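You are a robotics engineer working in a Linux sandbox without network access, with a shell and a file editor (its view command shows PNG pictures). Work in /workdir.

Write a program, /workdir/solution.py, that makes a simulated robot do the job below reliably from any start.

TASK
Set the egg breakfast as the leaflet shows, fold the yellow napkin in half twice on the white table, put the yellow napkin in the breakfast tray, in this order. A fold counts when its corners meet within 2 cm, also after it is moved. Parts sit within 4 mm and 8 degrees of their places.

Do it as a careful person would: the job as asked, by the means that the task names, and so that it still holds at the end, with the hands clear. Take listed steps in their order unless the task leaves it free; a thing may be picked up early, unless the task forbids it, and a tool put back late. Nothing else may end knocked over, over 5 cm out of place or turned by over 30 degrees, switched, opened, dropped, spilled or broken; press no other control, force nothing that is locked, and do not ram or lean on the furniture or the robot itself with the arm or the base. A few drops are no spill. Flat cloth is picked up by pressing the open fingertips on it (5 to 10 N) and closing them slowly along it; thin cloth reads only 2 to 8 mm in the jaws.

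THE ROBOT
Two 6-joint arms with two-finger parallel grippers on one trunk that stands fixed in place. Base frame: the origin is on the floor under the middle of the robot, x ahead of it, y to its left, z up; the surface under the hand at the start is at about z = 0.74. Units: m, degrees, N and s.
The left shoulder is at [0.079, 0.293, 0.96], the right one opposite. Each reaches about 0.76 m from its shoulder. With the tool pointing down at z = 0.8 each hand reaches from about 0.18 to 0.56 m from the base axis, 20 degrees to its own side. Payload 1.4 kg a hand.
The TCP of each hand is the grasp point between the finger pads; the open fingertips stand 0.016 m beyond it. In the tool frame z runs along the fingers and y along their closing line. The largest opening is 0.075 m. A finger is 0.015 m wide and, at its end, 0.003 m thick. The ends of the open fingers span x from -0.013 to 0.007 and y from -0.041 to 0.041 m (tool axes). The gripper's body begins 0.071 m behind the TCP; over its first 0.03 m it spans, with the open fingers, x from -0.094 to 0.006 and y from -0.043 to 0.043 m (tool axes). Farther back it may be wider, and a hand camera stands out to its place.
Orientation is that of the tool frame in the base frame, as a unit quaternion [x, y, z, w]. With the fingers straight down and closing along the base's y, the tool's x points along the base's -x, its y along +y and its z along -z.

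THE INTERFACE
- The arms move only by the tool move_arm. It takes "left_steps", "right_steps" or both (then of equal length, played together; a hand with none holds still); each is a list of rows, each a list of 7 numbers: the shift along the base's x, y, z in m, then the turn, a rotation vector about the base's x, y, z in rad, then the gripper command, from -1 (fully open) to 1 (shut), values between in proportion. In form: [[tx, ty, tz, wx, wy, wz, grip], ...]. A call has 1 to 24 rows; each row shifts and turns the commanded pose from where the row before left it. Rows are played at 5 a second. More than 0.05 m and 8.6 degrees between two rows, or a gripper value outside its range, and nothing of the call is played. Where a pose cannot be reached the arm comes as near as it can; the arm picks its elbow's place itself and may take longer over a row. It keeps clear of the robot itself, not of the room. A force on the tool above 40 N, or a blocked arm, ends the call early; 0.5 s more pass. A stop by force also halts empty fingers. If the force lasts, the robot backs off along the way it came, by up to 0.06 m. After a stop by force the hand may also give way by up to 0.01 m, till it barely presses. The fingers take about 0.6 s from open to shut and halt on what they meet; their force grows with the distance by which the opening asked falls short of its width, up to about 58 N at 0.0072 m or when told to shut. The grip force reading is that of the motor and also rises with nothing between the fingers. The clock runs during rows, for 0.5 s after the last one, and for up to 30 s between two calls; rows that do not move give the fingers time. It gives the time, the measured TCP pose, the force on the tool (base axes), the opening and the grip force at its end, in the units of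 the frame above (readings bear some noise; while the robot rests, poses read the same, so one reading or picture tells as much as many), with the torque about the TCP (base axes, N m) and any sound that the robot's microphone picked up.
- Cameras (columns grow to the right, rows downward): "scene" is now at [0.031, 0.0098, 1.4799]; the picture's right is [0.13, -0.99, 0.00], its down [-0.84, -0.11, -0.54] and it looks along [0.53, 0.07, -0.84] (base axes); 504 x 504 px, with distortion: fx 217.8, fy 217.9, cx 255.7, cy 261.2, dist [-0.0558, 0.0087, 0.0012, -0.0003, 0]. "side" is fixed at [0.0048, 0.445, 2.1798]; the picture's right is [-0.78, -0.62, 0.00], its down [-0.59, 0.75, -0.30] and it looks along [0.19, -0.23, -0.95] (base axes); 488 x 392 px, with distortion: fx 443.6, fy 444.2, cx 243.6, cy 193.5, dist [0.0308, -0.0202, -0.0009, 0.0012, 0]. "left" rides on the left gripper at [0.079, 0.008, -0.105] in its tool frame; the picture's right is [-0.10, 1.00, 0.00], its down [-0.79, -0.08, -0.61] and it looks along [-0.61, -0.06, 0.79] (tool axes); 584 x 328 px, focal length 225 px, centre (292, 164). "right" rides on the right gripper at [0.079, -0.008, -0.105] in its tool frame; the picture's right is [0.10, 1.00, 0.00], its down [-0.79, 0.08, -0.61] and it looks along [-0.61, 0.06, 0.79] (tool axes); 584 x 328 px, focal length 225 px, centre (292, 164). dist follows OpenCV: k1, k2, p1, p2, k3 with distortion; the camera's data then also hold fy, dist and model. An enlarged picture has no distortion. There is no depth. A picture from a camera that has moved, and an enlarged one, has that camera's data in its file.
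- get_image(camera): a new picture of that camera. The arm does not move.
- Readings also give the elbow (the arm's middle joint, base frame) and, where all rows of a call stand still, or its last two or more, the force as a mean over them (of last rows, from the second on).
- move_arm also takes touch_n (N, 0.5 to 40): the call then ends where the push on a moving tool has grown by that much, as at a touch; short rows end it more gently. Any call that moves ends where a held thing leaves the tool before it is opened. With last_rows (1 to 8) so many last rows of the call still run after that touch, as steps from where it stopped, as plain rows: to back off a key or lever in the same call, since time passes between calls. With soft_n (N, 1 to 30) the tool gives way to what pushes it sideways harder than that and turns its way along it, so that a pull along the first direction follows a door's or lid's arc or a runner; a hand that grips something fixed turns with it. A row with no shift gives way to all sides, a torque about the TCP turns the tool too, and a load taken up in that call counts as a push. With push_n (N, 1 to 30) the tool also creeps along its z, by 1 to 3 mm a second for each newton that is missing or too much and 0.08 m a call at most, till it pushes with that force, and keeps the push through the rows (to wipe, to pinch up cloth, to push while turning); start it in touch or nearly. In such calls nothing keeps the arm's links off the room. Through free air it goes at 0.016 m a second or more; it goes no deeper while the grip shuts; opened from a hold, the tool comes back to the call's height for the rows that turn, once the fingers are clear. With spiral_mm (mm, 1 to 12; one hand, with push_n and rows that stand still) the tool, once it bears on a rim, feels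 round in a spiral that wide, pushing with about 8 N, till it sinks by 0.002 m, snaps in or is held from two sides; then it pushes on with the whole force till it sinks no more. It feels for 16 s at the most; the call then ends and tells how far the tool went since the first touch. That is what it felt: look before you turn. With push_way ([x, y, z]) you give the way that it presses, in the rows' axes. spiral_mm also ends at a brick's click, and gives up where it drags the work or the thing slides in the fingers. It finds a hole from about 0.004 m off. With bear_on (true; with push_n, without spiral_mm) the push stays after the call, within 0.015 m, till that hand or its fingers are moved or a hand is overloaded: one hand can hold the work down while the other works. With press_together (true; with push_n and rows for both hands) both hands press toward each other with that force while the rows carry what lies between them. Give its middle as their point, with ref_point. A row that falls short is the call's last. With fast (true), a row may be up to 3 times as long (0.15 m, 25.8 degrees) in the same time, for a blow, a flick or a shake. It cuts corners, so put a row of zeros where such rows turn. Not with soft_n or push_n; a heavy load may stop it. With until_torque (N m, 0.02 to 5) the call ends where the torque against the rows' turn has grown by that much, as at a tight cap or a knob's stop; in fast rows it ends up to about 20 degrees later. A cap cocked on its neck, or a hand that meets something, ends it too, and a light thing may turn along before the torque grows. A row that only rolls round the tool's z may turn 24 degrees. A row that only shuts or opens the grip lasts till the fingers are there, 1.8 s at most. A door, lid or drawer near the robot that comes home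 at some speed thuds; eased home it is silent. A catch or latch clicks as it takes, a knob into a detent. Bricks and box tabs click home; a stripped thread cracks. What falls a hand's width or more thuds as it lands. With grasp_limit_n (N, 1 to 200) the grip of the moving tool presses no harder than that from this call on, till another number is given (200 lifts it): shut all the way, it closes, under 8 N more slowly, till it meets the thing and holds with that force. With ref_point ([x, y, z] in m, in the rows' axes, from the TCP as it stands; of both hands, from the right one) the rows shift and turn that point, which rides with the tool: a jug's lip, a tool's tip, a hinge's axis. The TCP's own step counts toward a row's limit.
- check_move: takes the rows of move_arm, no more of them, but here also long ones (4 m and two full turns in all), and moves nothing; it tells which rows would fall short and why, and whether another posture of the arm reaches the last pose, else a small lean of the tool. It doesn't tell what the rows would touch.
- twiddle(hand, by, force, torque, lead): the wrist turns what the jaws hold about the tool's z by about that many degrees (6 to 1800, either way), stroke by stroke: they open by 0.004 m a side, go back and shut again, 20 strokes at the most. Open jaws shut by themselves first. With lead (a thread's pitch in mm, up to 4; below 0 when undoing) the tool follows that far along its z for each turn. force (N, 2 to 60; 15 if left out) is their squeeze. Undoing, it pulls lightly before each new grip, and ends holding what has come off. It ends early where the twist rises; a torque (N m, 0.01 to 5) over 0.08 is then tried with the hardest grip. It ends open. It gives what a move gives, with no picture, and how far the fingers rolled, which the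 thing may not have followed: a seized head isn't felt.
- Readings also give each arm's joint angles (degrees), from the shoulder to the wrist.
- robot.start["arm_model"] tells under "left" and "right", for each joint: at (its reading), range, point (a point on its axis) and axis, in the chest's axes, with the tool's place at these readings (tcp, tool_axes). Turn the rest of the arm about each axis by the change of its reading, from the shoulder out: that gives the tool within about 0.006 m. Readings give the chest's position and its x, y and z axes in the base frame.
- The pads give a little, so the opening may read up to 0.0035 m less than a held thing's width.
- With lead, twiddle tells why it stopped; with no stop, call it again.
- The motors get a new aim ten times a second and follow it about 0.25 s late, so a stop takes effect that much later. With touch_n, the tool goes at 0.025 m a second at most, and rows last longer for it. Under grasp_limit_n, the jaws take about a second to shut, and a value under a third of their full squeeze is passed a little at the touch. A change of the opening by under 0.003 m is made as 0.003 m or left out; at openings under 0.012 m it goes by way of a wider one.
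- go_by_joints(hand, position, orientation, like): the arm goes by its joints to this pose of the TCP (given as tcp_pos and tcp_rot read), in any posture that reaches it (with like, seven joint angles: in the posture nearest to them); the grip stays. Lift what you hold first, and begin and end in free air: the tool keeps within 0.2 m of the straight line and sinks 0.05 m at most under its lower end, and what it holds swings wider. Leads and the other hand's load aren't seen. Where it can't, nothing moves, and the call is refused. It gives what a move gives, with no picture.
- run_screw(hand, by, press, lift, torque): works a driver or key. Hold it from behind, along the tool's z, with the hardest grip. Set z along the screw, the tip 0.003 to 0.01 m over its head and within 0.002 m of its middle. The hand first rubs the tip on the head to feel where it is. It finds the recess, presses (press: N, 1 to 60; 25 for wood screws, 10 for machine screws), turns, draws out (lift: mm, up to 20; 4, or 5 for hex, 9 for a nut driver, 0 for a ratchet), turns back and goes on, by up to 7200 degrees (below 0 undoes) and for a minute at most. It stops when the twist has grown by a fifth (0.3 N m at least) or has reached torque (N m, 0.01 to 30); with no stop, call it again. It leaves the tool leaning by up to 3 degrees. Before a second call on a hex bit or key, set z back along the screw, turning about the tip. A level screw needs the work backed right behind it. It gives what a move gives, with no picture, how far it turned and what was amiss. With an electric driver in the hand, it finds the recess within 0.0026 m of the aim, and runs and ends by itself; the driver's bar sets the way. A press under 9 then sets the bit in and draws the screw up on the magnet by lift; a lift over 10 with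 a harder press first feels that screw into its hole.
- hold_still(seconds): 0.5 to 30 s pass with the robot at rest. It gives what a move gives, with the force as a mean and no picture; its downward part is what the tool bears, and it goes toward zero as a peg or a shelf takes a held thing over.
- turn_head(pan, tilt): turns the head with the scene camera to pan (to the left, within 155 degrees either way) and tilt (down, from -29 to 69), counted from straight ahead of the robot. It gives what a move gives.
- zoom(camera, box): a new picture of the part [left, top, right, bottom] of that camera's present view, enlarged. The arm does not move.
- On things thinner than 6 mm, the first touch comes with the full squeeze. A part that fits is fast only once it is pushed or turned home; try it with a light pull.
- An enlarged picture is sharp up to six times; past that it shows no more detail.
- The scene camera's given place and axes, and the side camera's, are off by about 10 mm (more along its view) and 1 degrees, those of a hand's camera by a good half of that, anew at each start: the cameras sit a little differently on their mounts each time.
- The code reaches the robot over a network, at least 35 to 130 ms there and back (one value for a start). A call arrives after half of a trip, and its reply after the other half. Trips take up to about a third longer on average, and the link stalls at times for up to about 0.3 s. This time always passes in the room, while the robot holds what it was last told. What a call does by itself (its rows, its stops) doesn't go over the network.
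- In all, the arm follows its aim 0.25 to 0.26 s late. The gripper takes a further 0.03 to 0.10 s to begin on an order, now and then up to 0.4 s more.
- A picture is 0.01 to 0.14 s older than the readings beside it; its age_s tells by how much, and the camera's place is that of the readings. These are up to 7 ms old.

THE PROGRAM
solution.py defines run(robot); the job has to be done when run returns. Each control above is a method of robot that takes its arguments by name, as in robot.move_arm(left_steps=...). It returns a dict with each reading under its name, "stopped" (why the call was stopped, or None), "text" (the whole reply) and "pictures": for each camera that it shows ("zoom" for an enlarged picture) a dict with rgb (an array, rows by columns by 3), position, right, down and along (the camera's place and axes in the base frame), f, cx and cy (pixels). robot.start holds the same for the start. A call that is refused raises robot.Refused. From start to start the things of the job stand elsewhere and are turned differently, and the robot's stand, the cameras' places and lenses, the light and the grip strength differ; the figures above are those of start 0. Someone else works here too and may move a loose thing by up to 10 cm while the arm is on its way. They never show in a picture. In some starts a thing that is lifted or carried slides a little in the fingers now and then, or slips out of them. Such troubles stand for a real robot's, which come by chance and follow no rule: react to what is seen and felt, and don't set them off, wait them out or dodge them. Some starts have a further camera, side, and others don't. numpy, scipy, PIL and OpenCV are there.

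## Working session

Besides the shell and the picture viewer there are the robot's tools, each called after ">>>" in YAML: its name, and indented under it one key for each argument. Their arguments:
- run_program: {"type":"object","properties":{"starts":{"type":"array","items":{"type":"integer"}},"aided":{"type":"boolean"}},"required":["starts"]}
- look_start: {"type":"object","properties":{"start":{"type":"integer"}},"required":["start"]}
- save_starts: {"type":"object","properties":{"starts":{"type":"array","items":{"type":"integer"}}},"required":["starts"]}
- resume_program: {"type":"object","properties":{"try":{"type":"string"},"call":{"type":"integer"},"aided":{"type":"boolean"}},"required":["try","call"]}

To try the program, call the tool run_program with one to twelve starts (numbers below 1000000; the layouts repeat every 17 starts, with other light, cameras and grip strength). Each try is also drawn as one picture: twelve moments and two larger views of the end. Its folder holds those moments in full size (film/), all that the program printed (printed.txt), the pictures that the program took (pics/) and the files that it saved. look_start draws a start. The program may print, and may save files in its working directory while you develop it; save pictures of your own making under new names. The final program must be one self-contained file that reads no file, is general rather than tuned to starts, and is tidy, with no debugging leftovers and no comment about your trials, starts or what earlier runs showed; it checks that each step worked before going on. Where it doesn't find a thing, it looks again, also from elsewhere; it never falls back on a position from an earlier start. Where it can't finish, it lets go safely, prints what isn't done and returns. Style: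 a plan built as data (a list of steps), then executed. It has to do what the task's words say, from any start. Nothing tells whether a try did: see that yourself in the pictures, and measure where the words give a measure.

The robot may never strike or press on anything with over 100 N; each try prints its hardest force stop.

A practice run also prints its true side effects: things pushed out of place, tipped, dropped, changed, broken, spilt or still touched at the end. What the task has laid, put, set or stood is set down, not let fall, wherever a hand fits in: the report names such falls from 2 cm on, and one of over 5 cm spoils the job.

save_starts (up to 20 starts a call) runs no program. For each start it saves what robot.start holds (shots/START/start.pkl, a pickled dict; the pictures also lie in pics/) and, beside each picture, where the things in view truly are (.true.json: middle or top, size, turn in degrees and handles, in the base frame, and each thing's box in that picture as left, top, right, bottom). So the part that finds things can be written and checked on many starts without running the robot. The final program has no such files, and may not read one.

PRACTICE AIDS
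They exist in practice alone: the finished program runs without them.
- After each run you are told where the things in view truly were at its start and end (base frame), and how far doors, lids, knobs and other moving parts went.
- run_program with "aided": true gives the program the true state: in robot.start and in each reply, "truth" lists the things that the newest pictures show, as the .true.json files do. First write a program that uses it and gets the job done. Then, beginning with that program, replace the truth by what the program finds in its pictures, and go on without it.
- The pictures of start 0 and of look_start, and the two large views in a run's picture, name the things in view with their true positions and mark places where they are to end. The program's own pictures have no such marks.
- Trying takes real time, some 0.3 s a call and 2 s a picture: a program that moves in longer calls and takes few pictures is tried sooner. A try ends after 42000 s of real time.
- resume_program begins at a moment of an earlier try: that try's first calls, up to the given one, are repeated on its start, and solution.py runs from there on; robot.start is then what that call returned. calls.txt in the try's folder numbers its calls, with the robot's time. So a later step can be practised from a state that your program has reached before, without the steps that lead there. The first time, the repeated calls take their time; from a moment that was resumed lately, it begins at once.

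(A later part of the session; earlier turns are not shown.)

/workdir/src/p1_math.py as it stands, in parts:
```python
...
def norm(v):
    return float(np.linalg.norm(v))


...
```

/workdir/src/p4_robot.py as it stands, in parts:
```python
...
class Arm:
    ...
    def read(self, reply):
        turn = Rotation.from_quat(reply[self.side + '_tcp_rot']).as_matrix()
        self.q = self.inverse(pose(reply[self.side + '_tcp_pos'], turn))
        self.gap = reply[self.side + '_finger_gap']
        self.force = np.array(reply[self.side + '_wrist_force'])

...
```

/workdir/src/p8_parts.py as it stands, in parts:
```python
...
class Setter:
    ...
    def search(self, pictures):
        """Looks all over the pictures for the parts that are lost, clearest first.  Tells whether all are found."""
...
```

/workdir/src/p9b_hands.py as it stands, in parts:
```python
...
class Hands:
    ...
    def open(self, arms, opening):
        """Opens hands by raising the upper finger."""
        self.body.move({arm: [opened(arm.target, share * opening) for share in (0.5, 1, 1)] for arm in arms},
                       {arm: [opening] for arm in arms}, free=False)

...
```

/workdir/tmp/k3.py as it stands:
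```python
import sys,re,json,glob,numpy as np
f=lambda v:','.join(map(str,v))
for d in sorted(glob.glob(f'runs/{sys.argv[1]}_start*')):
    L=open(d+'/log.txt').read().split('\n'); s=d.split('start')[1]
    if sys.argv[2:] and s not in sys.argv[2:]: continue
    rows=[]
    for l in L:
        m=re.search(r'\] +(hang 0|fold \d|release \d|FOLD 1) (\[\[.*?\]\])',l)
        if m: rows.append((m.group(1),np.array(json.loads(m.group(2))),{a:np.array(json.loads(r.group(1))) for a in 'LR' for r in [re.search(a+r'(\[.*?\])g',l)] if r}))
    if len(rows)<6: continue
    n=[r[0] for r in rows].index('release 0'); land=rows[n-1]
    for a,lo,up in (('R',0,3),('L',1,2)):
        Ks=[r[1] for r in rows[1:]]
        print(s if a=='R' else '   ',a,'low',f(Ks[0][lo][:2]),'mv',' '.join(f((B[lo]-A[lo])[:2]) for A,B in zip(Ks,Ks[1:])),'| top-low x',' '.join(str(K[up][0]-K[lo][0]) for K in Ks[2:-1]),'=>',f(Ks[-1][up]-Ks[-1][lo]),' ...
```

>>> run_program:
  starts: [204,205,206,207,208,209,210,213,214,217,218,220]
  aided: true

```text
start 204: the program ran to its end; ended at 542 s after 312 calls; force stops 0; side effects: none; picture: runs/033_start204/film.png
truly, at the start (base frame, m): breakfast tray middle [0.46, -0.02, 0.751], turned -96.0 degrees; egg cup middle [0.412, -0.222, 0.765], turned -91.0 degrees; brown boiled egg middle [0.511, -0.377, 0.768], turned -163.0 degrees; egg cup middle [0.43, -0.411, 0.761], turned 118.0 degrees; white boiled egg middle [0.487, -0.224, 0.776], turned -91.0 degrees; salt shaker middle [0.562, -0.225, 0.772], turned -91.0 degrees; pepper shaker middle [0.561, -0.293, 0.772], turned -91.0 degrees; wooden egg spoon middle [0.331, -0.256, 0.756], turned -91.0 degrees; yellow napkin middle [0.44, 0.291, 0.742], its own corners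 [[0.619, 0.115, 0.74], [0.62, 0.469, 0.74], [0.26, 0.465, 0.74], [0.259, 0.116, 0.74]], 100% lying open; white table top [0.596, -0.19, 0.74], turned 90.0 degrees; breakfast tray top [0.403, -0.014, 0.746], turned -96.0 degrees; egg cup tray middle [0.436, -0.257, 0.748], turned -91.0 degrees
truly, at the end (base frame, m): breakfast tray middle [0.458, -0.028, 0.751], turned -95.0 degrees; egg cup middle [0.412, -0.222, 0.765], turned -91.0 degrees; brown boiled egg middle [0.511, -0.377, 0.768], turned -163.0 degrees; egg cup middle [0.43, -0.411, 0.761], turned 118.0 degrees; white boiled egg middle [0.487, -0.224, 0.776], turned -91.0 degrees; salt shaker middle [0.562, -0.225, 0.772], turned -91.0 degrees; pepper shaker middle [0.561, -0.293, 0.772], turned -91.0 degrees; wooden egg spoon middle [0.331, -0.256, 0.756], turned -91.0 degrees; yellow napkin middle [0.401, 0.007, 0.755], its own corners [[0.415, 0.089, 0.746], [0.342, 0.083, 0.746], [0.336, 0.076, 0.749], [0.331, 0.076, 0.747]], 23% lying open; white table top [0.596, -0.19, 0.74], turned 90.0 degrees; breakfast tray top [0.401, -0.023, 0.746], turned -95.0 degrees

start 205: the program ran to its end; ended at 433 s after 256 calls; force stops 0; side effects: none; picture: runs/033_start205/film.png
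truly, at the start (base frame, m): breakfast tray middle [0.444, -0.028, 0.751], turned -95.0 degrees; egg cup middle [0.431, -0.229, 0.765], turned -87.0 degrees; brown boiled egg middle [0.509, -0.293, 0.776], turned -87.0 degrees; egg cup middle [0.434, -0.297, 0.765], turned -87.0 degrees; white boiled egg middle [0.424, -0.413, 0.768], turned 34.0 degrees; salt shaker middle [0.58, -0.22, 0.772], turned -87.0 degrees; pepper shaker middle [0.584, -0.288, 0.772], turned -87.0 degrees; wooden egg spoon middle [0.353, -0.268, 0.756], turned -87.0 degrees; yellow napkin middle [0.444, 0.319, 0.742], its own corners [[0.623, 0.143, 0.74], [0.624, 0.496, 0.74], [0.264, 0.493, 0.74], [0.263, 0.144, 0.74]], 100% lying open; white table top [0.596, -0.19, 0.74], turned 90.0 degrees; breakfast tray top [0.387, -0.024, 0.746], turned -95.0 degrees; egg cup tray middle [0.457, -0.261, 0.748], turned -87.0 degrees
truly, at the end (base frame, m): breakfast tray middle [0.444, -0.028, 0.751], turned -95.0 degrees; egg cup middle [0.431, -0.229, 0.765], turned -87.0 degrees; brown boiled egg middle [0.509, -0.293, 0.776], turned -87.0 degrees; egg cup middle [0.434, -0.297, 0.765], turned -87.0 degrees; white boiled egg middle [0.424, -0.413, 0.768], turned 34.0 degrees; salt shaker middle [0.58, -0.22, 0.772], turned -87.0 degrees; pepper shaker middle [0.584, -0.288, 0.772], turned -87.0 degrees; wooden egg spoon middle [0.353, -0.268, 0.756], turned -87.0 degrees; yellow napkin middle [0.377, -0.01, 0.754], its own corners [[0.311, 0.062, 0.746], [0.314, 0.059, 0.747], [0.31, 0.057, 0.746], [0.322, 0.063, 0.75]], 21% lying open; white table top [0.596, -0.19, 0.74], turned 90.0 degrees; breakfast tray top [0.387, -0.024, 0.746], turned -95.0 degrees

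start 206: the program ran to its end; ended at 491 s after 287 calls; force stops 0; side effects: none; picture: runs/033_start206/film.png
truly, at the start (base frame, m): breakfast tray middle [0.522, -0.155, 0.751], turned -84.0 degrees; egg cup middle [0.528, -0.554, 0.761], turned 168.0 degrees; brown boiled egg middle [0.538, -0.445, 0.776], turned -94.0 degrees; egg cup middle [0.465, -0.41, 0.765], turned 130.0 degrees; white boiled egg middle [0.542, -0.377, 0.776], turned -94.0 degrees; salt shaker middle [0.617, -0.382, 0.772], turned -94.0 degrees; pepper shaker middle [0.613, -0.45, 0.772], turned -94.0 degrees; wooden egg spoon middle [0.385, -0.401, 0.756], turned -94.0 degrees; yellow napkin middle [0.515, 0.129, 0.742], its own corners [[0.693, -0.049, 0.74], [0.696, 0.305, 0.74], [0.336, 0.304, 0.74], [0.333, -0.045, 0.74]], 100% lying open; white table top [0.646, -0.34, 0.74], turned 90.0 degrees; breakfast tray top [0.465, -0.162, 0.746], turned -84.0 degrees; egg cup tray middle [0.49, -0.407, 0.748], turned -94.0 degrees
truly, at the end (base frame, m): breakfast tray middle [0.523, -0.162, 0.751], turned -83.0 degrees; egg cup middle [0.528, -0.554, 0.761], turned 168.0 degrees; brown boiled egg middle [0.538, -0.445, 0.776], turned -94.0 degrees; egg cup middle [0.465, -0.41, 0.765], turned 130.0 degrees; white boiled egg middle [0.542, -0.377, 0.776], turned -94.0 degrees; salt shaker middle [0.617, -0.382, 0.772], turned -94.0 degrees; pepper shaker middle [0.613, -0.45, 0.772], turned -94.0 degrees; wooden egg spoon middle [0.385, -0.401, 0.756], turned -94.0 degrees; yellow napkin middle [0.465, -0.156, 0.752], its own corners [[0.39, -0.096, 0.746], [0.387, -0.099, 0.751], [0.393, -0.098, 0.747], [0.39, -0.11, 0.747]], 22% lying open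; white table top [0.646, -0.34, 0.74], turned 90.0 degrees; breakfast tray top [0.466, -0.168, 0.746], turned -83.0 degrees

start 207: the program ran to its end; ended at 407 s after 251 calls; force stops 0; side effects: none; picture: runs/033_start207/film.png
truly, at the start (base frame, m): breakfast tray middle [0.502, -0.083, 0.751], turned -82.0 degrees; egg cup middle [0.483, -0.276, 0.765], turned -90.0 degrees; brown boiled egg middle [0.47, -0.344, 0.772], turned -161.0 degrees; egg cup middle [0.489, -0.45, 0.761], turned -88.0 degrees; white boiled egg middle [0.558, -0.276, 0.776], turned -90.0 degrees; salt shaker middle [0.633, -0.276, 0.772], turned -90.0 degrees; pepper shaker middle [0.633, -0.344, 0.772], turned -90.0 degrees; wooden egg spoon middle [0.403, -0.31, 0.756], turned -90.0 degrees; yellow napkin middle [0.484, 0.279, 0.742], its own corners [[0.669, 0.11, 0.74], [0.657, 0.463, 0.74], [0.297, 0.447, 0.74], [0.309, 0.098, 0.74]], 100% lying open; white table top [0.646, -0.24, 0.74], turned 90.0 degrees; breakfast tray top [0.445, -0.091, 0.746], turned -82.0 degrees; egg cup tray middle [0.508, -0.31, 0.748], turned -90.0 degrees
truly, at the end (base frame, m): breakfast tray middle [0.502, -0.083, 0.751], turned -82.0 degrees; egg cup middle [0.483, -0.276, 0.765], turned -90.0 degrees; brown boiled egg middle [0.47, -0.344, 0.772], turned -161.0 degrees; egg cup middle [0.489, -0.45, 0.761], turned -88.0 degrees; white boiled egg middle [0.558, -0.276, 0.776], turned -90.0 degrees; salt shaker middle [0.633, -0.276, 0.772], turned -90.0 degrees; pepper shaker middle [0.633, -0.344, 0.772], turned -90.0 degrees; wooden egg spoon middle [0.403, -0.31, 0.756], turned -90.0 degrees; yellow napkin middle [0.452, -0.084, 0.757], its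 own corners [[0.371, -0.022, 0.746], [0.37, -0.025, 0.75], [0.363, -0.026, 0.747], [0.374, -0.023, 0.747]], 21% lying open; white table top [0.646, -0.24, 0.74], turned 90.0 degrees; breakfast tray top [0.445, -0.091, 0.746], turned -82.0 degrees

start 208: the program ran to its end; ended at 451 s after 279 calls; force stops 0; side effects: none; picture: runs/033_start208/film.png
truly, at the start (base frame, m): breakfast tray middle [0.393, -0.063, 0.751], turned -92.0 degrees; egg cup middle [0.384, -0.296, 0.765], turned 29.0 degrees; brown boiled egg middle [0.45, -0.438, 0.768], turned 110.0 degrees; egg cup middle [0.37, -0.423, 0.761], turned -35.0 degrees; white boiled egg middle [0.461, -0.27, 0.776], turned -89.0 degrees; salt shaker middle [0.536, -0.268, 0.772], turned -89.0 degrees; pepper shaker middle [0.537, -0.336, 0.772], turned -89.0 degrees; wooden egg spoon middle [0.306, -0.308, 0.756], turned -89.0 degrees; yellow napkin middle [0.409, 0.259, 0.742], its own corners [[0.607, 0.104, 0.74], [0.567, 0.456, 0.74], [0.21, 0.412, 0.74], [0.249, 0.064, 0.74]], 100% lying open; white table top [0.546, -0.24, 0.74], turned 90.0 degrees; breakfast tray top [0.336, -0.061, 0.746], turned -92.0 degrees; egg cup tray middle [0.411, -0.305, 0.748], turned -89.0 degrees
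truly, at the end (base frame, m): breakfast tray middle [0.391, -0.068, 0.751], turned -91.0 degrees; egg cup middle [0.384, -0.296, 0.765], turned 29.0 degrees; brown boiled egg middle [0.45, -0.438, 0.768], turned 110.0 degrees; egg cup middle [0.37, -0.423, 0.761], turned -35.0 degrees; white boiled egg middle [0.461, -0.27, 0.776], turned -89.0 degrees; salt shaker middle [0.536, -0.268, 0.772], turned -89.0 degrees; pepper shaker middle [0.537, -0.336, 0.772], turned -89.0 degrees; wooden egg spoon middle [0.306, -0.308, 0.756], turned -89.0 degrees; yellow napkin middle [0.32, -0.059, 0.754], its own corners [[0.245, 0.005, 0.746], [0.262, 0.006, 0.756], [0.259, 0.004, 0.755], [0.262, 0.01, 0.752]], 22% lying open; white table top [0.546, -0.24, 0.74], turned 90.0 degrees; breakfast tray top [0.334, -0.067, 0.746], turned -91.0 degrees

start 209: the program ran to its end; ended at 431 s after 262 calls; force stops 0; side effects: none; picture: runs/033_start209/film.png
truly, at the start (base frame, m): breakfast tray middle [0.479, -0.115, 0.751], turned -90.0 degrees; egg cup middle [0.425, -0.315, 0.765], turned -91.0 degrees; brown boiled egg middle [0.51, -0.504, 0.768], turned 26.0 degrees; egg cup middle [0.423, -0.383, 0.765], turned -91.0 degrees; white boiled egg middle [0.5, -0.317, 0.776], turned -91.0 degrees; salt shaker middle [0.575, -0.319, 0.772], turned -91.0 degrees; pepper shaker middle [0.573, -0.387, 0.772], turned -91.0 degrees; wooden egg spoon middle [0.344, -0.348, 0.756], turned -91.0 degrees; yellow napkin middle [0.443, 0.202, 0.742], its own corners [[0.612, 0.016, 0.74], [0.632, 0.369, 0.74], [0.273, 0.386, 0.74], [0.252, 0.038, 0.74]], 100% lying open; white table top [0.596, -0.29, 0.74], turned 90.0 degrees; breakfast tray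 top [0.421, -0.115, 0.746], turned -90.0 degrees; egg cup tray middle [0.449, -0.35, 0.748], turned -91.0 degrees
truly, at the end (base frame, m): breakfast tray middle [0.479, -0.115, 0.751], turned -90.0 degrees; egg cup middle [0.425, -0.315, 0.765], turned -91.0 degrees; brown boiled egg middle [0.51, -0.504, 0.768], turned 26.0 degrees; egg cup middle [0.423, -0.383, 0.765], turned -91.0 degrees; white boiled egg middle [0.5, -0.317, 0.776], turned -91.0 degrees; salt shaker middle [0.575, -0.319, 0.772], turned -91.0 degrees; pepper shaker middle [0.573, -0.387, 0.772], turned -91.0 degrees; wooden egg spoon middle [0.344, -0.348, 0.756], turned -91.0 degrees; yellow napkin middle [0.41, -0.1, 0.754], its own corners [[0.34, -0.038, 0.746], [0.339, -0.037, 0.749], [0.338, -0.034, 0.747], [0.335, -0.037, 0.746]], 23% lying open; white table top [0.596, -0.29, 0.74], turned 90.0 degrees; breakfast tray top [0.421, -0.115, 0.746], turned -90.0 degrees

start 210: the program ran to its end; ended at 445 s after 267 calls; force stops 0; side effects: none; picture: runs/033_start210/film.png
truly, at the start (base frame, m): breakfast tray middle [0.467, -0.162, 0.751], turned -89.0 degrees; egg cup middle [0.482, -0.537, 0.761], turned -26.0 degrees; brown boiled egg middle [0.508, -0.444, 0.776], turned -90.0 degrees; egg cup middle [0.407, -0.39, 0.765], turned 98.0 degrees; white boiled egg middle [0.407, -0.529, 0.768], turned 108.0 degrees; salt shaker middle [0.583, -0.376, 0.772], turned -90.0 degrees; pepper shaker middle [0.583, -0.444, 0.772], turned -90.0 degrees; wooden egg spoon middle [0.353, -0.41, 0.756], turned -90.0 degrees; yellow napkin middle [0.442, 0.173, 0.742], its own corners [[0.633, 0.011, 0.74], [0.608, 0.363, 0.74], [0.25, 0.334, 0.74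], [0.274, -0.014, 0.74]], 100% lying open; white table top [0.596, -0.34, 0.74], turned 90.0 degrees; breakfast tray top [0.409, -0.162, 0.746], turned -89.0 degrees; egg cup tray middle [0.458, -0.41, 0.748], turned -90.0 degrees
truly, at the end (base frame, m): breakfast tray middle [0.467, -0.162, 0.751], turned -89.0 degrees; egg cup middle [0.482, -0.537, 0.761], turned -26.0 degrees; brown boiled egg middle [0.508, -0.444, 0.776], turned -90.0 degrees; egg cup middle [0.407, -0.39, 0.765], turned 98.0 degrees; white boiled egg middle [0.407, -0.529, 0.768], turned 108.0 degrees; salt shaker middle [0.583, -0.376, 0.772], turned -90.0 degrees; pepper shaker middle [0.583, -0.444, 0.772], turned -90.0 degrees; wooden egg spoon middle [0.353, -0.41, 0.756], turned -90.0 degrees; yellow napkin middle [0.424, -0.142, 0.752], its own corners [[0.358, -0.089, 0.746], [0.359, -0.073, 0.75], [0.355, -0.085, 0.747], [0.361, -0.085, 0.747]], 22% lying open; white table top [0.596, -0.34, 0.74], turned 90.0 degrees; breakfast tray top [0.41, -0.163, 0.746], turned -89.0 degrees; egg cup tray middle [0.458, -0.41, 0.748], turned -90.0 degrees

start 213: the program ran to its end; ended at 394 s after 245 calls; force stops 0; side effects: none; picture: runs/033_start213/film.png
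truly, at the start (base frame, m): breakfast tray middle [0.526, -0.123, 0.751], turned -92.0 degrees; egg cup middle [0.513, -0.317, 0.765], turned -172.0 degrees; brown boiled egg middle [0.451, -0.481, 0.768], turned -64.0 degrees; egg cup middle [0.496, -0.393, 0.765], turned -89.0 degrees; white boiled egg middle [0.549, -0.484, 0.768], turned -4.0 degrees; salt shaker middle [0.645, -0.323, 0.772], turned -89.0 degrees; pepper shaker middle [0.646, -0.391, 0.772], turned -89.0 degrees; wooden egg spoon middle [0.416, -0.36, 0.756], turned -89.0 degrees; yellow napkin middle [0.529, 0.217, 0.742], its own corners [[0.695, 0.029, 0.74], [0.72, 0.382, 0.74], [0.361, 0.403, 0.74], [0.336, 0.055, 0.74]], 100% lying open; white table top [0.646, -0.29, 0.74], turned 90.0 degrees; breakfast tray top [0.469, -0.121, 0.746], turned -92.0 degrees; egg cup tray middle [0.521, -0.359, 0.748], turned -89.0 degrees
truly, at the end (base frame, m): breakfast tray middle [0.526, -0.123, 0.751], turned -92.0 degrees; egg cup middle [0.513, -0.317, 0.765], turned -172.0 degrees; brown boiled egg middle [0.451, -0.481, 0.768], turned -64.0 degrees; egg cup middle [0.496, -0.393, 0.765], turned -89.0 degrees; white boiled egg middle [0.549, -0.484, 0.768], turned -4.0 degrees; salt shaker middle [0.645, -0.323, 0.772], turned -89.0 degrees; pepper shaker middle [0.646, -0.391, 0.772], turned -89.0 degrees; wooden egg spoon middle [0.416, -0.36, 0.756], turned -89.0 degrees; yellow napkin middle [0.459, -0.112, 0.753], its own corners [[0.391, -0.04, 0.746], [0.398, -0.037, 0.759], [0.392, -0.041, 0.751], [0.394, -0.044, 0.748]], 22% lying open; white table top [0.646, -0.29, 0.74], turned 90.0 degrees; breakfast tray top [0.469, -0.121, 0.746], turned -92.0 degrees

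start 214: the program ran to its end; ended at 363 s after 221 calls; force stops 0; side effects: et napkin is still touched; picture: runs/033_start214/film.png
truly, at the start (base frame, m): breakfast tray middle [0.525, -0.217, 0.751], turned -93.0 degrees; egg cup middle [0.482, -0.416, 0.765], turned -89.0 degrees; brown boiled egg middle [0.56, -0.587, 0.768], turned 35.0 degrees; egg cup middle [0.452, -0.602, 0.761], turned 121.0 degrees; white boiled egg middle [0.512, -0.475, 0.772], turned -4.0 degrees; salt shaker middle [0.632, -0.412, 0.772], turned -89.0 degrees; pepper shaker middle [0.634, -0.48, 0.772], turned -89.0 degrees; wooden egg spoon middle [0.403, -0.453, 0.756], turned -89.0 degrees; yellow napkin middle [0.523, 0.123, 0.742], its own corners [[0.702, -0.053, 0.74], [0.703, 0.3, 0.74], [0.343, 0.298, 0.74], [0.341, -0.052, 0.74]], 100% lying open; white table top [0.646, -0.39, 0.74], turned 90.0 degrees; breakfast tray top [0.467, -0.214, 0.746], turned -93.0 degrees; egg cup tray middle [0.508, -0.45, 0.748], turned -89.0 degrees
truly, at the end (base frame, m): breakfast tray middle [0.525, -0.217, 0.751], turned -93.0 degrees; egg cup middle [0.482, -0.416, 0.765], turned -89.0 degrees; brown boiled egg middle [0.56, -0.587, 0.768], turned 35.0 degrees; egg cup middle [0.452, -0.602, 0.761], turned 121.0 degrees; white boiled egg middle [0.512, -0.475, 0.772], turned -4.0 degrees; salt shaker middle [0.632, -0.412, 0.772], turned -89.0 degrees; pepper shaker middle [0.634, -0.48, 0.772], turned -89.0 degrees; wooden egg spoon middle [0.403, -0.453, 0.756], turned -89.0 degrees; yellow napkin middle [0.469, -0.215, 0.754], its own corners [[0.39, -0.157, 0.746], [0.412, -0.138, 0.748], [0.403, -0.151, 0.747], [0.407, -0.148, 0.746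]], 23% lying open; white table top [0.646, -0.39, 0.74], turned 90.0 degrees; breakfast tray top [0.467, -0.214, 0.746], turned -93.0 degrees; egg cup tray middle [0.508, -0.45, 0.748], turned -89.0 degrees
ended: the left arm cannot reach there

start 217: the program ran to its end; ended at 447 s after 264 calls; force stops 0; side effects: none; picture: runs/033_start217/film.png
truly, at the start (base frame, m): breakfast tray middle [0.41, -0.108, 0.751], turned 92.0 degrees; egg cup middle [0.356, -0.319, 0.765], turned -115.0 degrees; brown boiled egg middle [0.384, -0.514, 0.768], turned 157.0 degrees; egg cup middle [0.456, -0.465, 0.761], turned 6.0 degrees; white boiled egg middle [0.454, -0.322, 0.776], turned -92.0 degrees; salt shaker middle [0.529, -0.324, 0.772], turned -92.0 degrees; pepper shaker middle [0.527, -0.392, 0.772], turned -92.0 degrees; wooden egg spoon middle [0.298, -0.351, 0.756], turned -92.0 degrees; yellow napkin middle [0.421, 0.199, 0.742], its own corners [[0.6, 0.023, 0.74], [0.601, 0.376, 0.74], [0.24, 0.373, 0.74], [0.24, 0.024, 0.74]], 100% lying open; white table top [0.546, -0.29, 0.74], turned 90.0 degrees; breakfast tray top [0.467, -0.106, 0.746], turned 92.0 degrees; egg cup tray middle [0.403, -0.354, 0.748], turned -92.0 degrees
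truly, at the end (base frame, m): breakfast tray middle [0.41, -0.108, 0.751], turned 92.0 degrees; egg cup middle [0.356, -0.319, 0.765], turned -115.0 degrees; brown boiled egg middle [0.384, -0.514, 0.768], turned 157.0 degrees; egg cup middle [0.456, -0.465, 0.761], turned 6.0 degrees; white boiled egg middle [0.454, -0.322, 0.776], turned -92.0 degrees; salt shaker middle [0.529, -0.324, 0.772], turned -92.0 degrees; pepper shaker middle [0.527, -0.392, 0.772], turned -92.0 degrees; wooden egg spoon middle [0.298, -0.351, 0.756], turned -92.0 degrees; yellow napkin middle [0.454, -0.094, 0.755], its own corners [[0.387, -0.029, 0.746], [0.383, -0.03, 0.755], [0.385, -0.024, 0.754], [0.389, -0.027, 0.749]], 21% lying open; white table top [0.546, -0.29, 0.74], turned 90.0 degrees; breakfast tray top [0.467, -0.106, 0.746], turned 92.0 degrees; egg cup tray middle [0.403, -0.354, 0.748], turned -92.0 degrees

start 218: the program ran to its end; ended at 489 s after 282 calls; force stops 0; side effects: none; picture: runs/033_start218/film.png
truly, at the start (base frame, m): breakfast tray middle [0.477, -0.071, 0.751], turned 92.0 degrees; egg cup middle [0.405, -0.352, 0.765], turned 90.0 degrees; brown boiled egg middle [0.398, -0.307, 0.765], turned 53.0 degrees; egg cup middle [0.5, -0.441, 0.761], turned 12.0 degrees; white boiled egg middle [0.428, -0.456, 0.768], turned -26.0 degrees; salt shaker middle [0.583, -0.276, 0.772], turned -90.0 degrees; pepper shaker middle [0.583, -0.344, 0.772], turned -90.0 degrees; wooden egg spoon middle [0.353, -0.311, 0.756], turned -90.0 degrees; yellow napkin middle [0.471, 0.249, 0.742], its own corners [[0.65, 0.073, 0.74], [0.651, 0.426, 0.74], [0.29, 0.423, 0.74], [0.29, 0.074, 0.74]], 100% lying open; white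 table top [0.596, -0.24, 0.74], turned 90.0 degrees; breakfast tray top [0.535, -0.069, 0.746], turned 92.0 degrees; egg cup tray middle [0.458, -0.31, 0.748], turned -90.0 degrees
truly, at the end (base frame, m): breakfast tray middle [0.477, -0.071, 0.751], turned 92.0 degrees; egg cup middle [0.405, -0.352, 0.765], turned 90.0 degrees; brown boiled egg middle [0.398, -0.307, 0.765], turned 53.0 degrees; egg cup middle [0.5, -0.441, 0.761], turned 12.0 degrees; white boiled egg middle [0.428, -0.456, 0.768], turned -26.0 degrees; salt shaker middle [0.583, -0.276, 0.772], turned -90.0 degrees; pepper shaker middle [0.583, -0.344, 0.772], turned -90.0 degrees; wooden egg spoon middle [0.353, -0.311, 0.756], turned -90.0 degrees; yellow napkin middle [0.528, -0.054, 0.753], its own corners [[0.457, 0.005, 0.746], [0.462, 0.015, 0.746], [0.462, 0.003, 0.751], [0.461, 0.004, 0.747]], 22% lying open; white table top [0.596, -0.24, 0.74], turned 90.0 degrees; breakfast tray top [0.535, -0.069, 0.746], turned 92.0 degrees

start 220: the program ran to its end; ended at 452 s after 267 calls; force stops 0; side effects: none; picture: runs/033_start220/film.png
truly, at the start (base frame, m): breakfast tray middle [0.495, -0.242, 0.751], turned -92.0 degrees; egg cup middle [0.439, -0.506, 0.765], turned 89.0 degrees; brown boiled egg middle [0.508, -0.494, 0.776], turned -90.0 degrees; egg cup middle [0.478, -0.614, 0.761], turned 131.0 degrees; white boiled egg middle [0.508, -0.426, 0.776], turned -90.0 degrees; salt shaker middle [0.583, -0.426, 0.772], turned -90.0 degrees; pepper shaker middle [0.583, -0.494, 0.772], turned -90.0 degrees; wooden egg spoon middle [0.353, -0.461, 0.756], turned -90.0 degrees; yellow napkin middle [0.473, 0.112, 0.742], its own corners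 [[0.623, -0.089, 0.74], [0.678, 0.26, 0.74], [0.321, 0.312, 0.74], [0.267, -0.033, 0.74]], 100% lying open; white table top [0.596, -0.39, 0.74], turned 90.0 degrees; breakfast tray top [0.437, -0.24, 0.746], turned -92.0 degrees; egg cup tray middle [0.458, -0.46, 0.748], turned -90.0 degrees
truly, at the end (base frame, m): breakfast tray middle [0.495, -0.243, 0.751], turned -92.0 degrees; egg cup middle [0.439, -0.506, 0.765], turned 89.0 degrees; brown boiled egg middle [0.508, -0.494, 0.776], turned -90.0 degrees; egg cup middle [0.478, -0.614, 0.761], turned 131.0 degrees; white boiled egg middle [0.508, -0.426, 0.776], turned -90.0 degrees; salt shaker middle [0.583, -0.426, 0.772], turned -90.0 degrees; pepper shaker middle [0.583, -0.494, 0.772], turned -90.0 degrees; wooden egg spoon middle [0.353, -0.461, 0.756], turned -90.0 degrees; yellow napkin middle [0.438, -0.23, 0.753], its own corners [[0.377, -0.166, 0.746], [0.378, -0.163, 0.746], [0.375, -0.168, 0.748], [0.371, -0.169, 0.746]], 24% lying open; white table top [0.596, -0.39, 0.74], turned 90.0 degrees; breakfast tray top [0.438, -0.241, 0.746], turned -92.0 degrees; egg cup tray middle [0.458, -0.46, 0.748], turned -90.0 degrees
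```

```bash
cd /workdir && python3 - <<'E'
import re,glob,json,numpy as np
open('tmp/k6.py','w').write('''import re,glob,json,sys,numpy as np,itertools
f=lambda v:','.join(str(int(round(x))) for x in v)
for d in sorted(glob.glob(f'runs/{sys.argv[1]}_start*')):
    s=d.split('start')[1]
    if sys.argv[2:] and s not in sys.argv[2:]: continue
    out=[];prev=None
    for l in open(d+'/log.txt').read().split('\\n'):
        m=re.search(r'\\] +(FOLD 1|untidy|smoothed|push edge \\d+|pinned|patted|FOLD 2|gripped|IN tray) (\\[\\[.*?\\]\\])',l)
        if m:
            K=np.array(json.loads(m.group(2))); n=m.group(1)
            if n=='FOLD 1': out.append('F1 '+f(K[3]-K[0])+' '+f(K[2]-K[1])); continue
            if np.ptp(K,axis=0).max()>150: continue
            mx=max(np.linalg.norm(a-b) for a,b in itertools.combinations(K,2))
            out.append(('\\n   ' if n=='untidy' else '')+f"{n[:2]} {mx:.0f}[{f(np.ptp(K,axis=0))}]"+(f" mv{f((K-prev).mean(0)[:2])}" if n[:2] in('pu','pi','sm') else '')); prev=K
    print(s,' | '.join(out))
''')
E
python3 tmp/k6.py 033; python3 tmp/k3.py 033; grep -h -E "TROUBLE|ENDED" runs/033_start*/log.txt | cut -c1-200
```

```text
204 F1 -2,-19,15 5,6,8 | 
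   un 39[6,36,16] | sm 40[8,39,3] mv0,-1 | pi 27[9,26,2] mv0,-2 | pi 30[14,27,3] mv-6,4 | FO 30[14,27,3] | gr 42[19,11,37] | 
   un 88[86,17,2] | sm 89[88,12,3] mv-2,4 | pu 85[84,13,3] mv3,-1 | pu 85[84,13,3] mv0,-1 | IN 85[84,13,3]
205 F1 -2,15,0 7,5,0 | 
   un 37[22,30,5] | sm 37[21,30,1] mv0,0 | pu 28[20,22,1] mv-1,6 | pu 28[20,22,1] mv0,0 | FO 28[20,22,1] | gr 33[30,11,7] | 
   un 33[25,19,12] | sm 32[26,19,2] mv-2,1 | pi 23[15,17,1] mv-5,2 | pi 14[12,6,4] mv-4,1 | IN 14[12,6,4]
206 F1 28,4,20 -4,-8,7 | 
   un 19[16,4,16] | sm 16[16,4,7] mv-2,1 | pi 22[15,5,19] mv1,0 | pi 21[14,6,20] mv-12,6 | FO 21[14,6,20] | gr 17[10,15,7] | 
   un 14[4,14,9] | sm 14[5,14,6] mv-2,2 | pu 14[6,14,5] mv2,1 | pu 14[6,14,5] mv0,0 | IN 14[6,14,5]
207 F1 -4,3,0 4,4,7 | 
   un 18[15,7,8] | sm 16[15,7,4] mv0,0 | pu 16[15,7,4] mv0,0 | pu 16[15,7,4] mv0,0 | FO 16[15,7,4] | gr 16[13,10,1] | 
   un 20[10,16,5] | sm 19[9,17,4] mv-2,2 | pi 19[8,17,4] mv3,0 | pi 11[11,4,4] mv-1,0 | IN 11[11,4,4]
208 F1 -13,10,12 -5,-6,8 | 
   un 21[17,6,15] | sm 17[16,6,6] mv-2,0 | pi 22[18,12,5] mv2,-4 | pi 23[16,15,7] mv-9,2 | FO 23[16,15,7] | gr 21[19,11,3] | 
   un 26[22,10,9] | sm 26[19,10,14] mv-11,7 | pu 26[18,8,17] mv2,0 | pu 20[17,6,10] mv-2,-6 | IN 20[17,6,10]
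209 F1 -14,8,0 -11,-3,5 | 
   un 15[14,1,14] | sm 14[14,2,4] mv-3,2 | pu 15[14,5,9] mv-1,2 | pu 15[14,5,9] mv0,0 | FO 15[14,5,9] | gr 16[8,14,2] | 
   un 11[10,10,5] | sm 11[10,10,4] mv-5,5 | pi 11[2,11,4] mv-5,0 | pi 5[5,4,3] mv0,1 | IN 5[5,4,3]
210 F1 3,3,1 6,-5,1 | 
   un 22[12,9,20] | sm 16[13,12,1] mv0,-2 | pi 13[12,6,1] mv0,-3 | pi 16[15,8,1] mv1,3 | FO 16[15,8,1] | gr 22[9,21,5] | 
   un 14[7,14,3] | sm 17[7,16,4] mv-3,3 | pu 17[6,17,3] mv5,0 | pu 17[6,16,4] mv0,0 | IN 17[6,16,4]
213 F1 5,5,8 1,-5,1 | 
   un 15[8,9,13] | sm 14[8,9,10] mv-1,0 | pu 12[8,7,10] mv-1,1 | pu 13[8,7,11] mv0,0 | FO 13[8,7,11] | gr 11[7,8,2] | 
   un 17[15,10,7] | sm 18[15,11,8] mv0,0 | pi 13[7,10,9] mv-4,-1 | pi 15[7,7,13] mv-2,4 | IN 15[7,7,13]
214 F1 -17,10,0 7,1,2 | 
   un 25[22,12,7] | sm 25[22,12,4] mv0,0 | pi 31[22,20,9] mv0,-1 | pi 34[24,22,10] mv-6,3 | FO 34[24,22,10] | gr 33[24,22,5] | 
   un 30[24,18,3]
217 F1 0,6,1 -2,-1,2 | 
   un 18[15,5,16] | sm 15[15,6,1] mv0,0 | pu 15[15,6,1] mv0,0 | pu 15[15,6,1] mv0,0 | FO 15[15,6,1] | gr 10[5,10,4] | 
   un 13[7,12,4] | sm 15[8,12,8] mv-2,2 | pi 17[3,12,11] mv-6,2 | pi 10[6,6,9] mv1,-1 | IN 10[6,6,9]
218 F1 1,6,1 -2,-3,6 | 
   un 23[5,4,22] | sm 7[3,7,2] mv-2,1 | pi 7[3,6,3] mv1,-3 | pi 9[9,6,3] mv-5,4 | FO 9[9,6,3] | gr 16[5,15,4] | 
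   un 13[5,11,6] | sm 12[5,11,4] mv0,1 | pu 12[5,11,5] mv0,0 | pu 13[5,12,5] mv0,0 | IN 13[5,12,5]
220 F1 1,6,1 -6,-7,3 | 
   un 13[9,4,11] | sm 10[9,3,7] mv-1,0 | pi 9[8,6,3] mv-1,6 | pi 9[6,4,6] mv-3,3 | FO 9[6,4,6] | gr 13[2,11,6] | 
   un 11[5,9,6] | sm 12[6,10,8] mv-3,5 | pu 13[6,9,8] mv2,-1 | pu 9[7,6,2] mv0,-2 | IN 9[7,6,2]
204 R low 423,135 mv 6,-11 -24,-3 0,-1 1,-2 0,1 0,-1 0,0 | top-low x 23 20 22 -3 -2 => -2,-19,15 | top-hand -12,-18,22 hz 23
    L low 406,465 mv 19,-29 18,-12 0,-1 1,-1 0,1 0,-1 0,0 | top-low x 6 20 13 13 5 => 5,6,8 | top-hand -19,11,7 hz 14
205 R low 400,136 mv 1,1 -1,-7 -1,0 2,0 -3,0 0,0 0,0 | top-low x 11 12 8 -2 -2 => -2,15,0 | top-hand -17,-23,-2 hz 22
    L low 387,491 mv 6,-1 0,-4 0,0 0,0 0,0 0,0 0,0 | top-low x 24 20 17 17 7 => 7,5,0 | top-hand -18,22,11 hz 12
206 R low 359,-14 mv 2,0 0,0 -1,2 0,0 -1,0 0,1 0,0 | top-low x 25 24 22 0 28 => 28,4,20 | top-hand -8,-35,-10 hz 21
    L low 376,345 mv 0,0 0,0 1,1 0,1 0,0 1,1 0,0 | top-low x 27 17 12 12 -4 => -4,-8,7 | top-hand -16,24,8 hz 13
207 R low 406,81 mv -3,-5 -2,-1 1,0 0,-1 0,0 0,0 0,0 | top-low x 16 4 3 -4 -4 => -4,3,0 | top-hand -18,-38,4 hz 23
    L low 371,417 mv 13,-1 4,1 1,0 3,3 0,1 0,0 0,0 | top-low x 26 17 12 12 4 => 4,4,7 | top-hand -19,25,10 hz 12
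208 R low 413,79 mv -2,-6 -3,0 0,-1 0,0 0,1 0,0 0,0 | top-low x 24 17 28 -14 -13 => -13,10,12 | top-hand -1,-25,7 hz 22
    L low 378,435 mv 12,-5 -1,0 0,0 1,0 1,2 0,0 0,0 | top-low x 29 16 12 11 -5 => -5,-6,8 | top-hand -14,17,9 hz 14
209 R low 395,21 mv -6,-5 -2,0 1,-1 0,0 -1,1 0,0 0,0 | top-low x 12 10 6 -15 -14 => -14,8,0 | top-hand -17,-35,8 hz 22
    L low 387,378 mv 13,-5 2,-1 1,1 1,1 1,1 0,0 0,0 | top-low x 25 13 9 8 -11 => -11,-3,5 | top-hand -17,15,6 hz 17
210 R low 389,-29 mv -5,-4 11,0 0,0 4,0 -3,3 1,0 0,0 | top-low x 19 23 16 4 3 => 3,3,1 | top-hand -7,-38,1 hz 22
    L low 380,330 mv 14,-6 -6,1 0,1 0,0 0,0 0,1 0,0 | top-low x 34 15 11 12 6 => 6,-5,1 | top-hand -17,21,9 hz 13
213 R low 395,21 mv -6,-1 0,-1 0,0 0,0 -1,2 0,0 0,0 | top-low x 35 26 25 5 5 => 5,5,8 | top-hand 2,-30,12 hz 22
    L low 379,379 mv 9,-4 1,0 0,1 0,0 0,1 0,1 0,0 | top-low x 27 16 13 14 1 => 1,-5,1 | top-hand -21,16,9 hz 12
214 R low 405,-90 mv -7,-1 0,0 0,0 0,0 0,0 0,0 0,0 | top-low x 9 4 -3 -17 -17 => -17,10,0 | top-hand -25,-24,-21 hz 26
    L low 379,268 mv 30,-7 1,0 0,1 0,0 0,0 0,1 0,0 | top-low x 23 18 15 15 7 => 7,1,2 | top-hand -18,18,10 hz 14
217 R low 419,14 mv -7,-1 0,0 0,0 1,0 0,0 0,0 0,0 | top-low x 31 26 15 1 0 => 0,6,1 | top-hand -4,-34,3 hz 19
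    L low 380,368 mv 38,-6 -2,2 2,2 0,2 0,0 1,1 0,0 | top-low x 30 20 17 17 -2 => -2,-1,2 | top-hand -16,26,9 hz 12
218 R low 411,77 mv -8,-7 13,2 0,0 0,1 -3,3 0,0 0,0 | top-low x 13 20 22 1 1 => 1,6,1 | top-hand -2,-35,5 hz 24
    L low 377,434 mv 16,-5 -11,0 0,1 0,0 0,1 1,2 0,0 | top-low x 31 18 15 16 -2 => -2,-3,6 | top-hand -19,21,10 hz 14
220 R low 398,-85 mv -1,-12 -2,-2 0,0 0,0 -3,3 0,1 0,0 | top-low x 27 14 12 5 1 => 1,6,1 | top-hand -8,-28,-24 hz 25
    L low 382,273 mv 21,-10 3,-2 0,0 1,0 1,1 0,1 0,0 | top-low x 21 13 6 6 -6 => -6,-7,3 | top-hand -19,18,7 hz 14
[221 t=363 r=2259] ENDED the left arm cannot reach there
```

```bash
cd /workdir && cat > tmp/k7.py <<'E'
import re,glob,json,sys,numpy as np,itertools
f=lambda v:','.join(str(int(round(x))) for x in v)
for d in sorted(glob.glob(f'runs/{sys.argv[1]}_start*')):
    s=d.split('start')[1]
    if sys.argv[2:] and s not in sys.argv[2:]: continue
    prev=None;info='';sq=None
    for l in open(d+'/log.txt').read().split('\n'):
        m=re.search(r'sight left (.*)',l)
        if m: info=m.group(1).replace(' ','').replace('moved','m').replace('err',' e')
        m=re.search(r'\] stroke (.*)',l)
        if m: info+=' '+m.group(1).replace(', ',',')
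        m=re.search(r'pinned gap (.*)',l)
        if m: info+=' gap'+m.group(1)
        m=re.search(r'\] +(smoothed|push edge \d+|pinned|squeezed) (\[\[.*?\]\]).*L(\[.*?\])g',l)
        if m:
            K=np.array(json.loads(m.group(2))); n=m.group(1); H=np.array(json.loads(m.group(3)))
            if n=='squeezed': sq=H; continue
            if n!='smoothed':
                c=prev.mean(0)*[1,1,0]
                print(s,n[:2],'K',' '.join(f(k-c) for k in prev),'| mv',' '.join(f(k) for k in K-prev),'| H',f((sq if n=='pinned' else H)-c),'|',info)
            prev=K
E
python3 tmp/k7.py 033
```

```text
204 pi K -2,26,0 -2,-9,1 6,-13,3 -2,-4,0 | mv -2,-9,0 2,0,1 -1,5,-1 0,-3,0 | H 7,-2,3 | m[-1,3] e[-1,-7] gap25.8
204 pi K -4,19,0 0,-7,2 5,-6,2 -2,-5,0 | mv -10,4,0 -9,4,1 -5,2,0 2,4,0 | H 13,-8,3 | m[1,1] e[-2,-6] gap24.3
204 pu K 63,7,6 -17,2,9 -21,-5,8 -25,-5,7 | mv -1,0,0 6,-1,0 4,-1,1 3,-1,0 | H -31,-14,61 | m[-4,3] e[-6,-3] [313,68] [17,-2] did [12,0] 
204 pu K 59,8,6 -14,2,9 -20,-5,9 -25,-5,7 | mv 0,-1,0 0,-1,-3 0,-1,0 0,-1,0 | H -22,-9,62 | m[2,2] e[-6,0] [334,85] [-2,-17] did [-1,-12] 
205 pu K -6,0,0 6,-6,0 10,-12,0 -10,18,1 | mv 1,4,0 -2,4,0 -2,12,0 -1,2,0 | H 0,-2,55 | m[1,-1] e[0,-8] [405,164] [0,17] did [0,15] 
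205 pu K -4,-2,0 4,-8,0 10,-6,0 -10,14,1 | mv 0,0,0 0,0,0 0,0,0 0,0,0 | H -16,0,54 | m[-1,6] e[-2,-5] [387,188] [17,0] did [2,1] 
205 pi K -2,6,6 -3,-4,6 -11,-11,8 15,8,7 | mv -7,1,0 -4,0,0 1,4,-2 -10,2,0 | H 7,-8,17 | m[-3,1] e[-1,3] gap24.9
205 pi K -4,6,6 -2,-6,6 -5,-8,6 10,8,7 | mv -3,-3,0 -2,5,1 -3,6,0 -6,-5,3 | H 5,-16,16 | m[-4,6] e[2,-2] gap26.4
206 pi K -8,2,0 -2,-2,7 1,0,5 8,1,1 | mv 2,1,0 -1,0,12 2,-1,11 1,-1,0 | H 0,5,3 | m[-1,5] e[-1,-12] gap24.8
206 pi K -7,3,0 -4,-2,19 2,-1,16 8,0,1 | mv -12,7,0 -11,6,1 -13,5,0 -13,5,0 | H 9,-15,3 | m[5,-12] e[3,-25] gap26.0
206 pu K 2,5,6 -4,1,12 2,2,10 0,-9,7 | mv 0,1,0 2,1,-1 3,1,-3 1,1,0 | H -6,-21,63 | m[4,1] e[-5,0] [376,-119] [17,2] did [7,1] 
206 pu K 0,5,6 -3,1,11 3,2,7 0,-9,7 | mv 0,-1,0 0,0,0 0,0,0 0,-1,0 | H 5,0,58 | m[1,5] e[-5,4] [392,-95] [2,-17] did [0,-7] 
207 pu K -5,2,0 8,-2,4 5,-4,0 -7,3,0 | mv 0,0,0 0,0,0 0,0,0 0,0,0 | H 0,-11,52 | m[0,-1] e[-3,-11] [407,117] [0,17] did [2,7] 
207 pu K -5,2,0 8,-2,4 5,-4,0 -7,3,0 | mv 0,0,0 0,0,0 0,0,0 0,0,0 | H -15,-1,55 | m[1,1] e[-2,-10] [391,134] [17,0] did [2,-1] 
207 pi K 0,8,6 2,-7,10 -6,-9,6 4,8,8 | mv 3,0,0 3,0,0 4,1,1 3,1,-1 | H 14,-10,17 | m[0,2] e[0,5] gap24.5
207 pi K 0,8,6 1,-8,10 -5,-8,7 3,8,7 | mv 0,-6,0 -2,6,0 -3,6,0 0,-8,0 | H 16,-16,17 | m[6,6] e[5,-5] gap24.2
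208 pi K 6,-4,0 4,1,6 0,2,6 -10,1,5 | mv 3,-8,0 1,-2,-1 3,-3,-3 1,-1,0 | H -8,10,1 | m[-1,-1] e[-4,-4] gap24.2
208 pi K 6,-8,0 4,2,5 2,2,3 -12,4,5 | mv -10,1,0 -9,2,-2 -9,1,0 -8,4,2 | H 0,8,2 | m[2,0] e[-3,-4] gap25.7
208 pu K -13,-4,6 4,-1,16 3,-1,15 6,6,20 | mv 2,1,0 2,0,3 1,-1,2 1,-1,3 | H -15,-23,62 | m[-11,7] e[-2,-8] [233,-8] [17,0] did [11,-2] 
208 pu K -12,-3,6 4,-1,19 2,-2,17 6,5,23 | mv -1,-4,0 -1,-5,-3 -2,-6,-2 -2,-7,-11 | H -8,-11,58 | m[3,4] e[-1,-5] [253,13] [0,-17] did [-2,-11] 
209 pu K 6,0,0 2,1,4 -8,-1,3 -2,-1,0 | mv -1,1,0 -1,2,5 -1,6,-2 0,1,0 | H -2,-7,57 | m[-3,4] e[1,-7] [386,61] [2,17] did [2,10] 
209 pu K 6,-1,0 2,1,9 -8,3,1 -1,-2,0 | mv 0,0,0 0,0,0 0,0,0 0,0,0 | H -16,3,53 | m[-1,3] e[-6,-5] [369,82] [17,-2] did [2,0] 
209 pi K 0,-2,6 4,-3,10 2,7,7 -6,-1,6 | mv -5,-1,0 -8,-1,0 -7,0,0 0,0,1 | H 6,-10,16 | m[-6,4] e[0,-5] gap24.4
209 pi K 0,-3,6 1,-4,10 0,7,7 -1,-1,7 | mv 2,2,0 0,4,-1 0,-4,0 -2,1,-1 | H 10,-22,16 | m[3,3] e[2,0] gap24.8
210 pi K -3,1,0 -4,-5,1 9,-4,0 -2,7,1 | mv -1,-4,0 1,0,0 -1,-1,0 -1,-6,0 | H 3,1,1 | m[-4,6] e[-1,-7] gap25.3
210 pi K -4,0,0 -2,-2,1 8,-2,0 -2,4,1 | mv 9,4,0 -7,2,0 -5,2,1 7,4,0 | H 12,0,2 | m[0,-1] e[-2,-8] gap26.2
210 pu K 0,-5,6 0,11,10 -4,-2,7 4,-3,7 | mv 5,-1,0 6,0,-1 5,0,0 4,1,0 | H -2,-15,60 | m[-3,5] e[-1,-2] [340,-95] [17,0] did [12,-1] 
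210 pu K 0,-6,6 2,11,9 -4,-2,7 2,-2,7 | mv 0,0,0 -1,-1,1 0,0,0 0,0,0 | H 8,-1,61 | m[6,5] e[0,4] [363,-72] [0,-17] did [1,-12] 
213 pu K -2,-6,0 -4,3,10 0,3,4 4,-1,6 | mv -1,3,0 -1,1,0 -1,0,0 -1,1,-1 | H 6,-9,57 | m[-1,1] e[1,1] [397,72] [0,17] did [1,8] 
213 pu K -2,-4,0 -4,3,10 0,2,4 4,-1,5 | mv 0,0,0 0,0,1 0,0,1 0,0,1 | H -6,4,57 | m[-3,1] e[-1,-1] [378,91] [17,0] did [3,1] 
213 pi K -7,2,6 8,6,14 4,-2,7 -5,-6,9 | mv -1,-2,0 -9,-1,1 -9,-1,1 1,0,-1 | H 7,-14,15 | m[0,-1] e[-2,0] gap25.4
213 pi K -4,0,6 4,6,15 0,-2,8 0,-4,8 | mv -1,4,0 -1,2,4 -3,5,3 -2,5,0 | H 10,-14,15 | m[5,9] e[6,4] gap25.4
214 pi K 14,-8,0 -4,3,4 0,0,2 -8,4,0 | mv 1,-7,0 -3,2,5 -1,3,-1 1,-2,0 | H 2,9,2 | m[-1,1] e[0,-7] gap25.7
214 pi K 15,-14,0 -7,6,9 -1,4,1 -7,3,0 | mv -10,2,0 -12,4,1 -5,1,0 3,6,0 | H 7,-3,3 | m[0,-6] e[-2,-11] gap25.7
217 pu K 1,-1,0 8,0,1 -7,-2,1 -2,4,0 | mv 0,0,0 0,0,0 0,0,0 0,0,0 | H 2,-18,55 | m[-2,5] e[3,-7] [420,60] [1,17] did [1,4] 
217 pu K 1,-1,0 8,0,1 -7,-2,1 -2,4,0 | mv 0,0,0 0,0,0 0,0,0 0,0,0 | H -13,0,55 | m[0,0] e[3,-6] [404,78] [17,-1] did [1,1] 
217 pi K 0,2,6 2,-9,14 -4,3,7 4,3,7 | mv -4,2,0 -9,2,3 -2,1,5 -8,2,-1 | H 8,-15,17 | m[-2,2] e[-3,-12] gap26.3
217 pi K 1,2,6 -2,-8,17 -1,2,12 1,4,6 | mv 1,-5,0 0,5,-2 1,0,2 3,-4,3 | H 12,-28,18 | m[4,5] e[1,-8] gap26.6
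218 pi K 0,-2,0 1,-2,2 0,4,1 -2,0,0 | mv 2,-2,0 -1,-2,1 2,-3,2 1,-5,1 | H 6,4,1 | m[1,4] e[-1,-5] gap26.0
218 pi K 1,-2,0 -1,-2,3 1,4,3 -2,-2,1 | mv -5,3,0 -10,4,-2 -6,3,0 0,7,0 | H 9,0,1 | m[-2,-4] e[-2,-7] gap25.4
218 pu K -3,-2,6 2,8,6 0,-3,10 1,-3,7 | mv 0,0,0 0,0,0 2,0,1 0,0,0 | H -7,-18,62 | m[7,-4] e[0,-4] [452,-8] [17,1] did [5,0] 
218 pu K -4,-2,6 2,8,6 2,-3,11 0,-3,7 | mv 0,0,0 0,0,0 0,-1,0 0,0,0 | H 12,0,71 | m[0,5] e[0,2] [469,15] [1,-17] did [2,-10] 
220 pi K 2,1,0 4,-2,7 -5,1,5 -1,1,0 | mv 1,7,0 -3,4,-6 0,6,-2 -3,5,0 | H 3,11,1 | m[-2,5] e[-4,-7] gap25.4
220 pi K 4,2,0 2,-4,1 -4,1,3 -3,0,0 | mv -5,3,0 -9,5,5 1,3,-1 0,2,1 | H 10,0,2 | m[-3,4] e[-5,-8] gap26.2
220 pu K 0,-2,6 2,6,14 1,-4,8 -4,-2,7 | mv 3,0,0 1,-1,0 1,0,0 1,-2,0 | H -3,-22,64 | m[-6,3] e[-3,-11] [363,-185] [17,-1] did [8,0] 
220 pu K 2,-1,6 2,6,14 1,-3,8 -4,-3,7 | mv 0,-1,0 1,-5,-8 -1,-1,0 0,-2,-1 | H 4,-7,64 | m[2,9] e[2,-1] [382,-160] [-1,-17] did [0,-10] 
```

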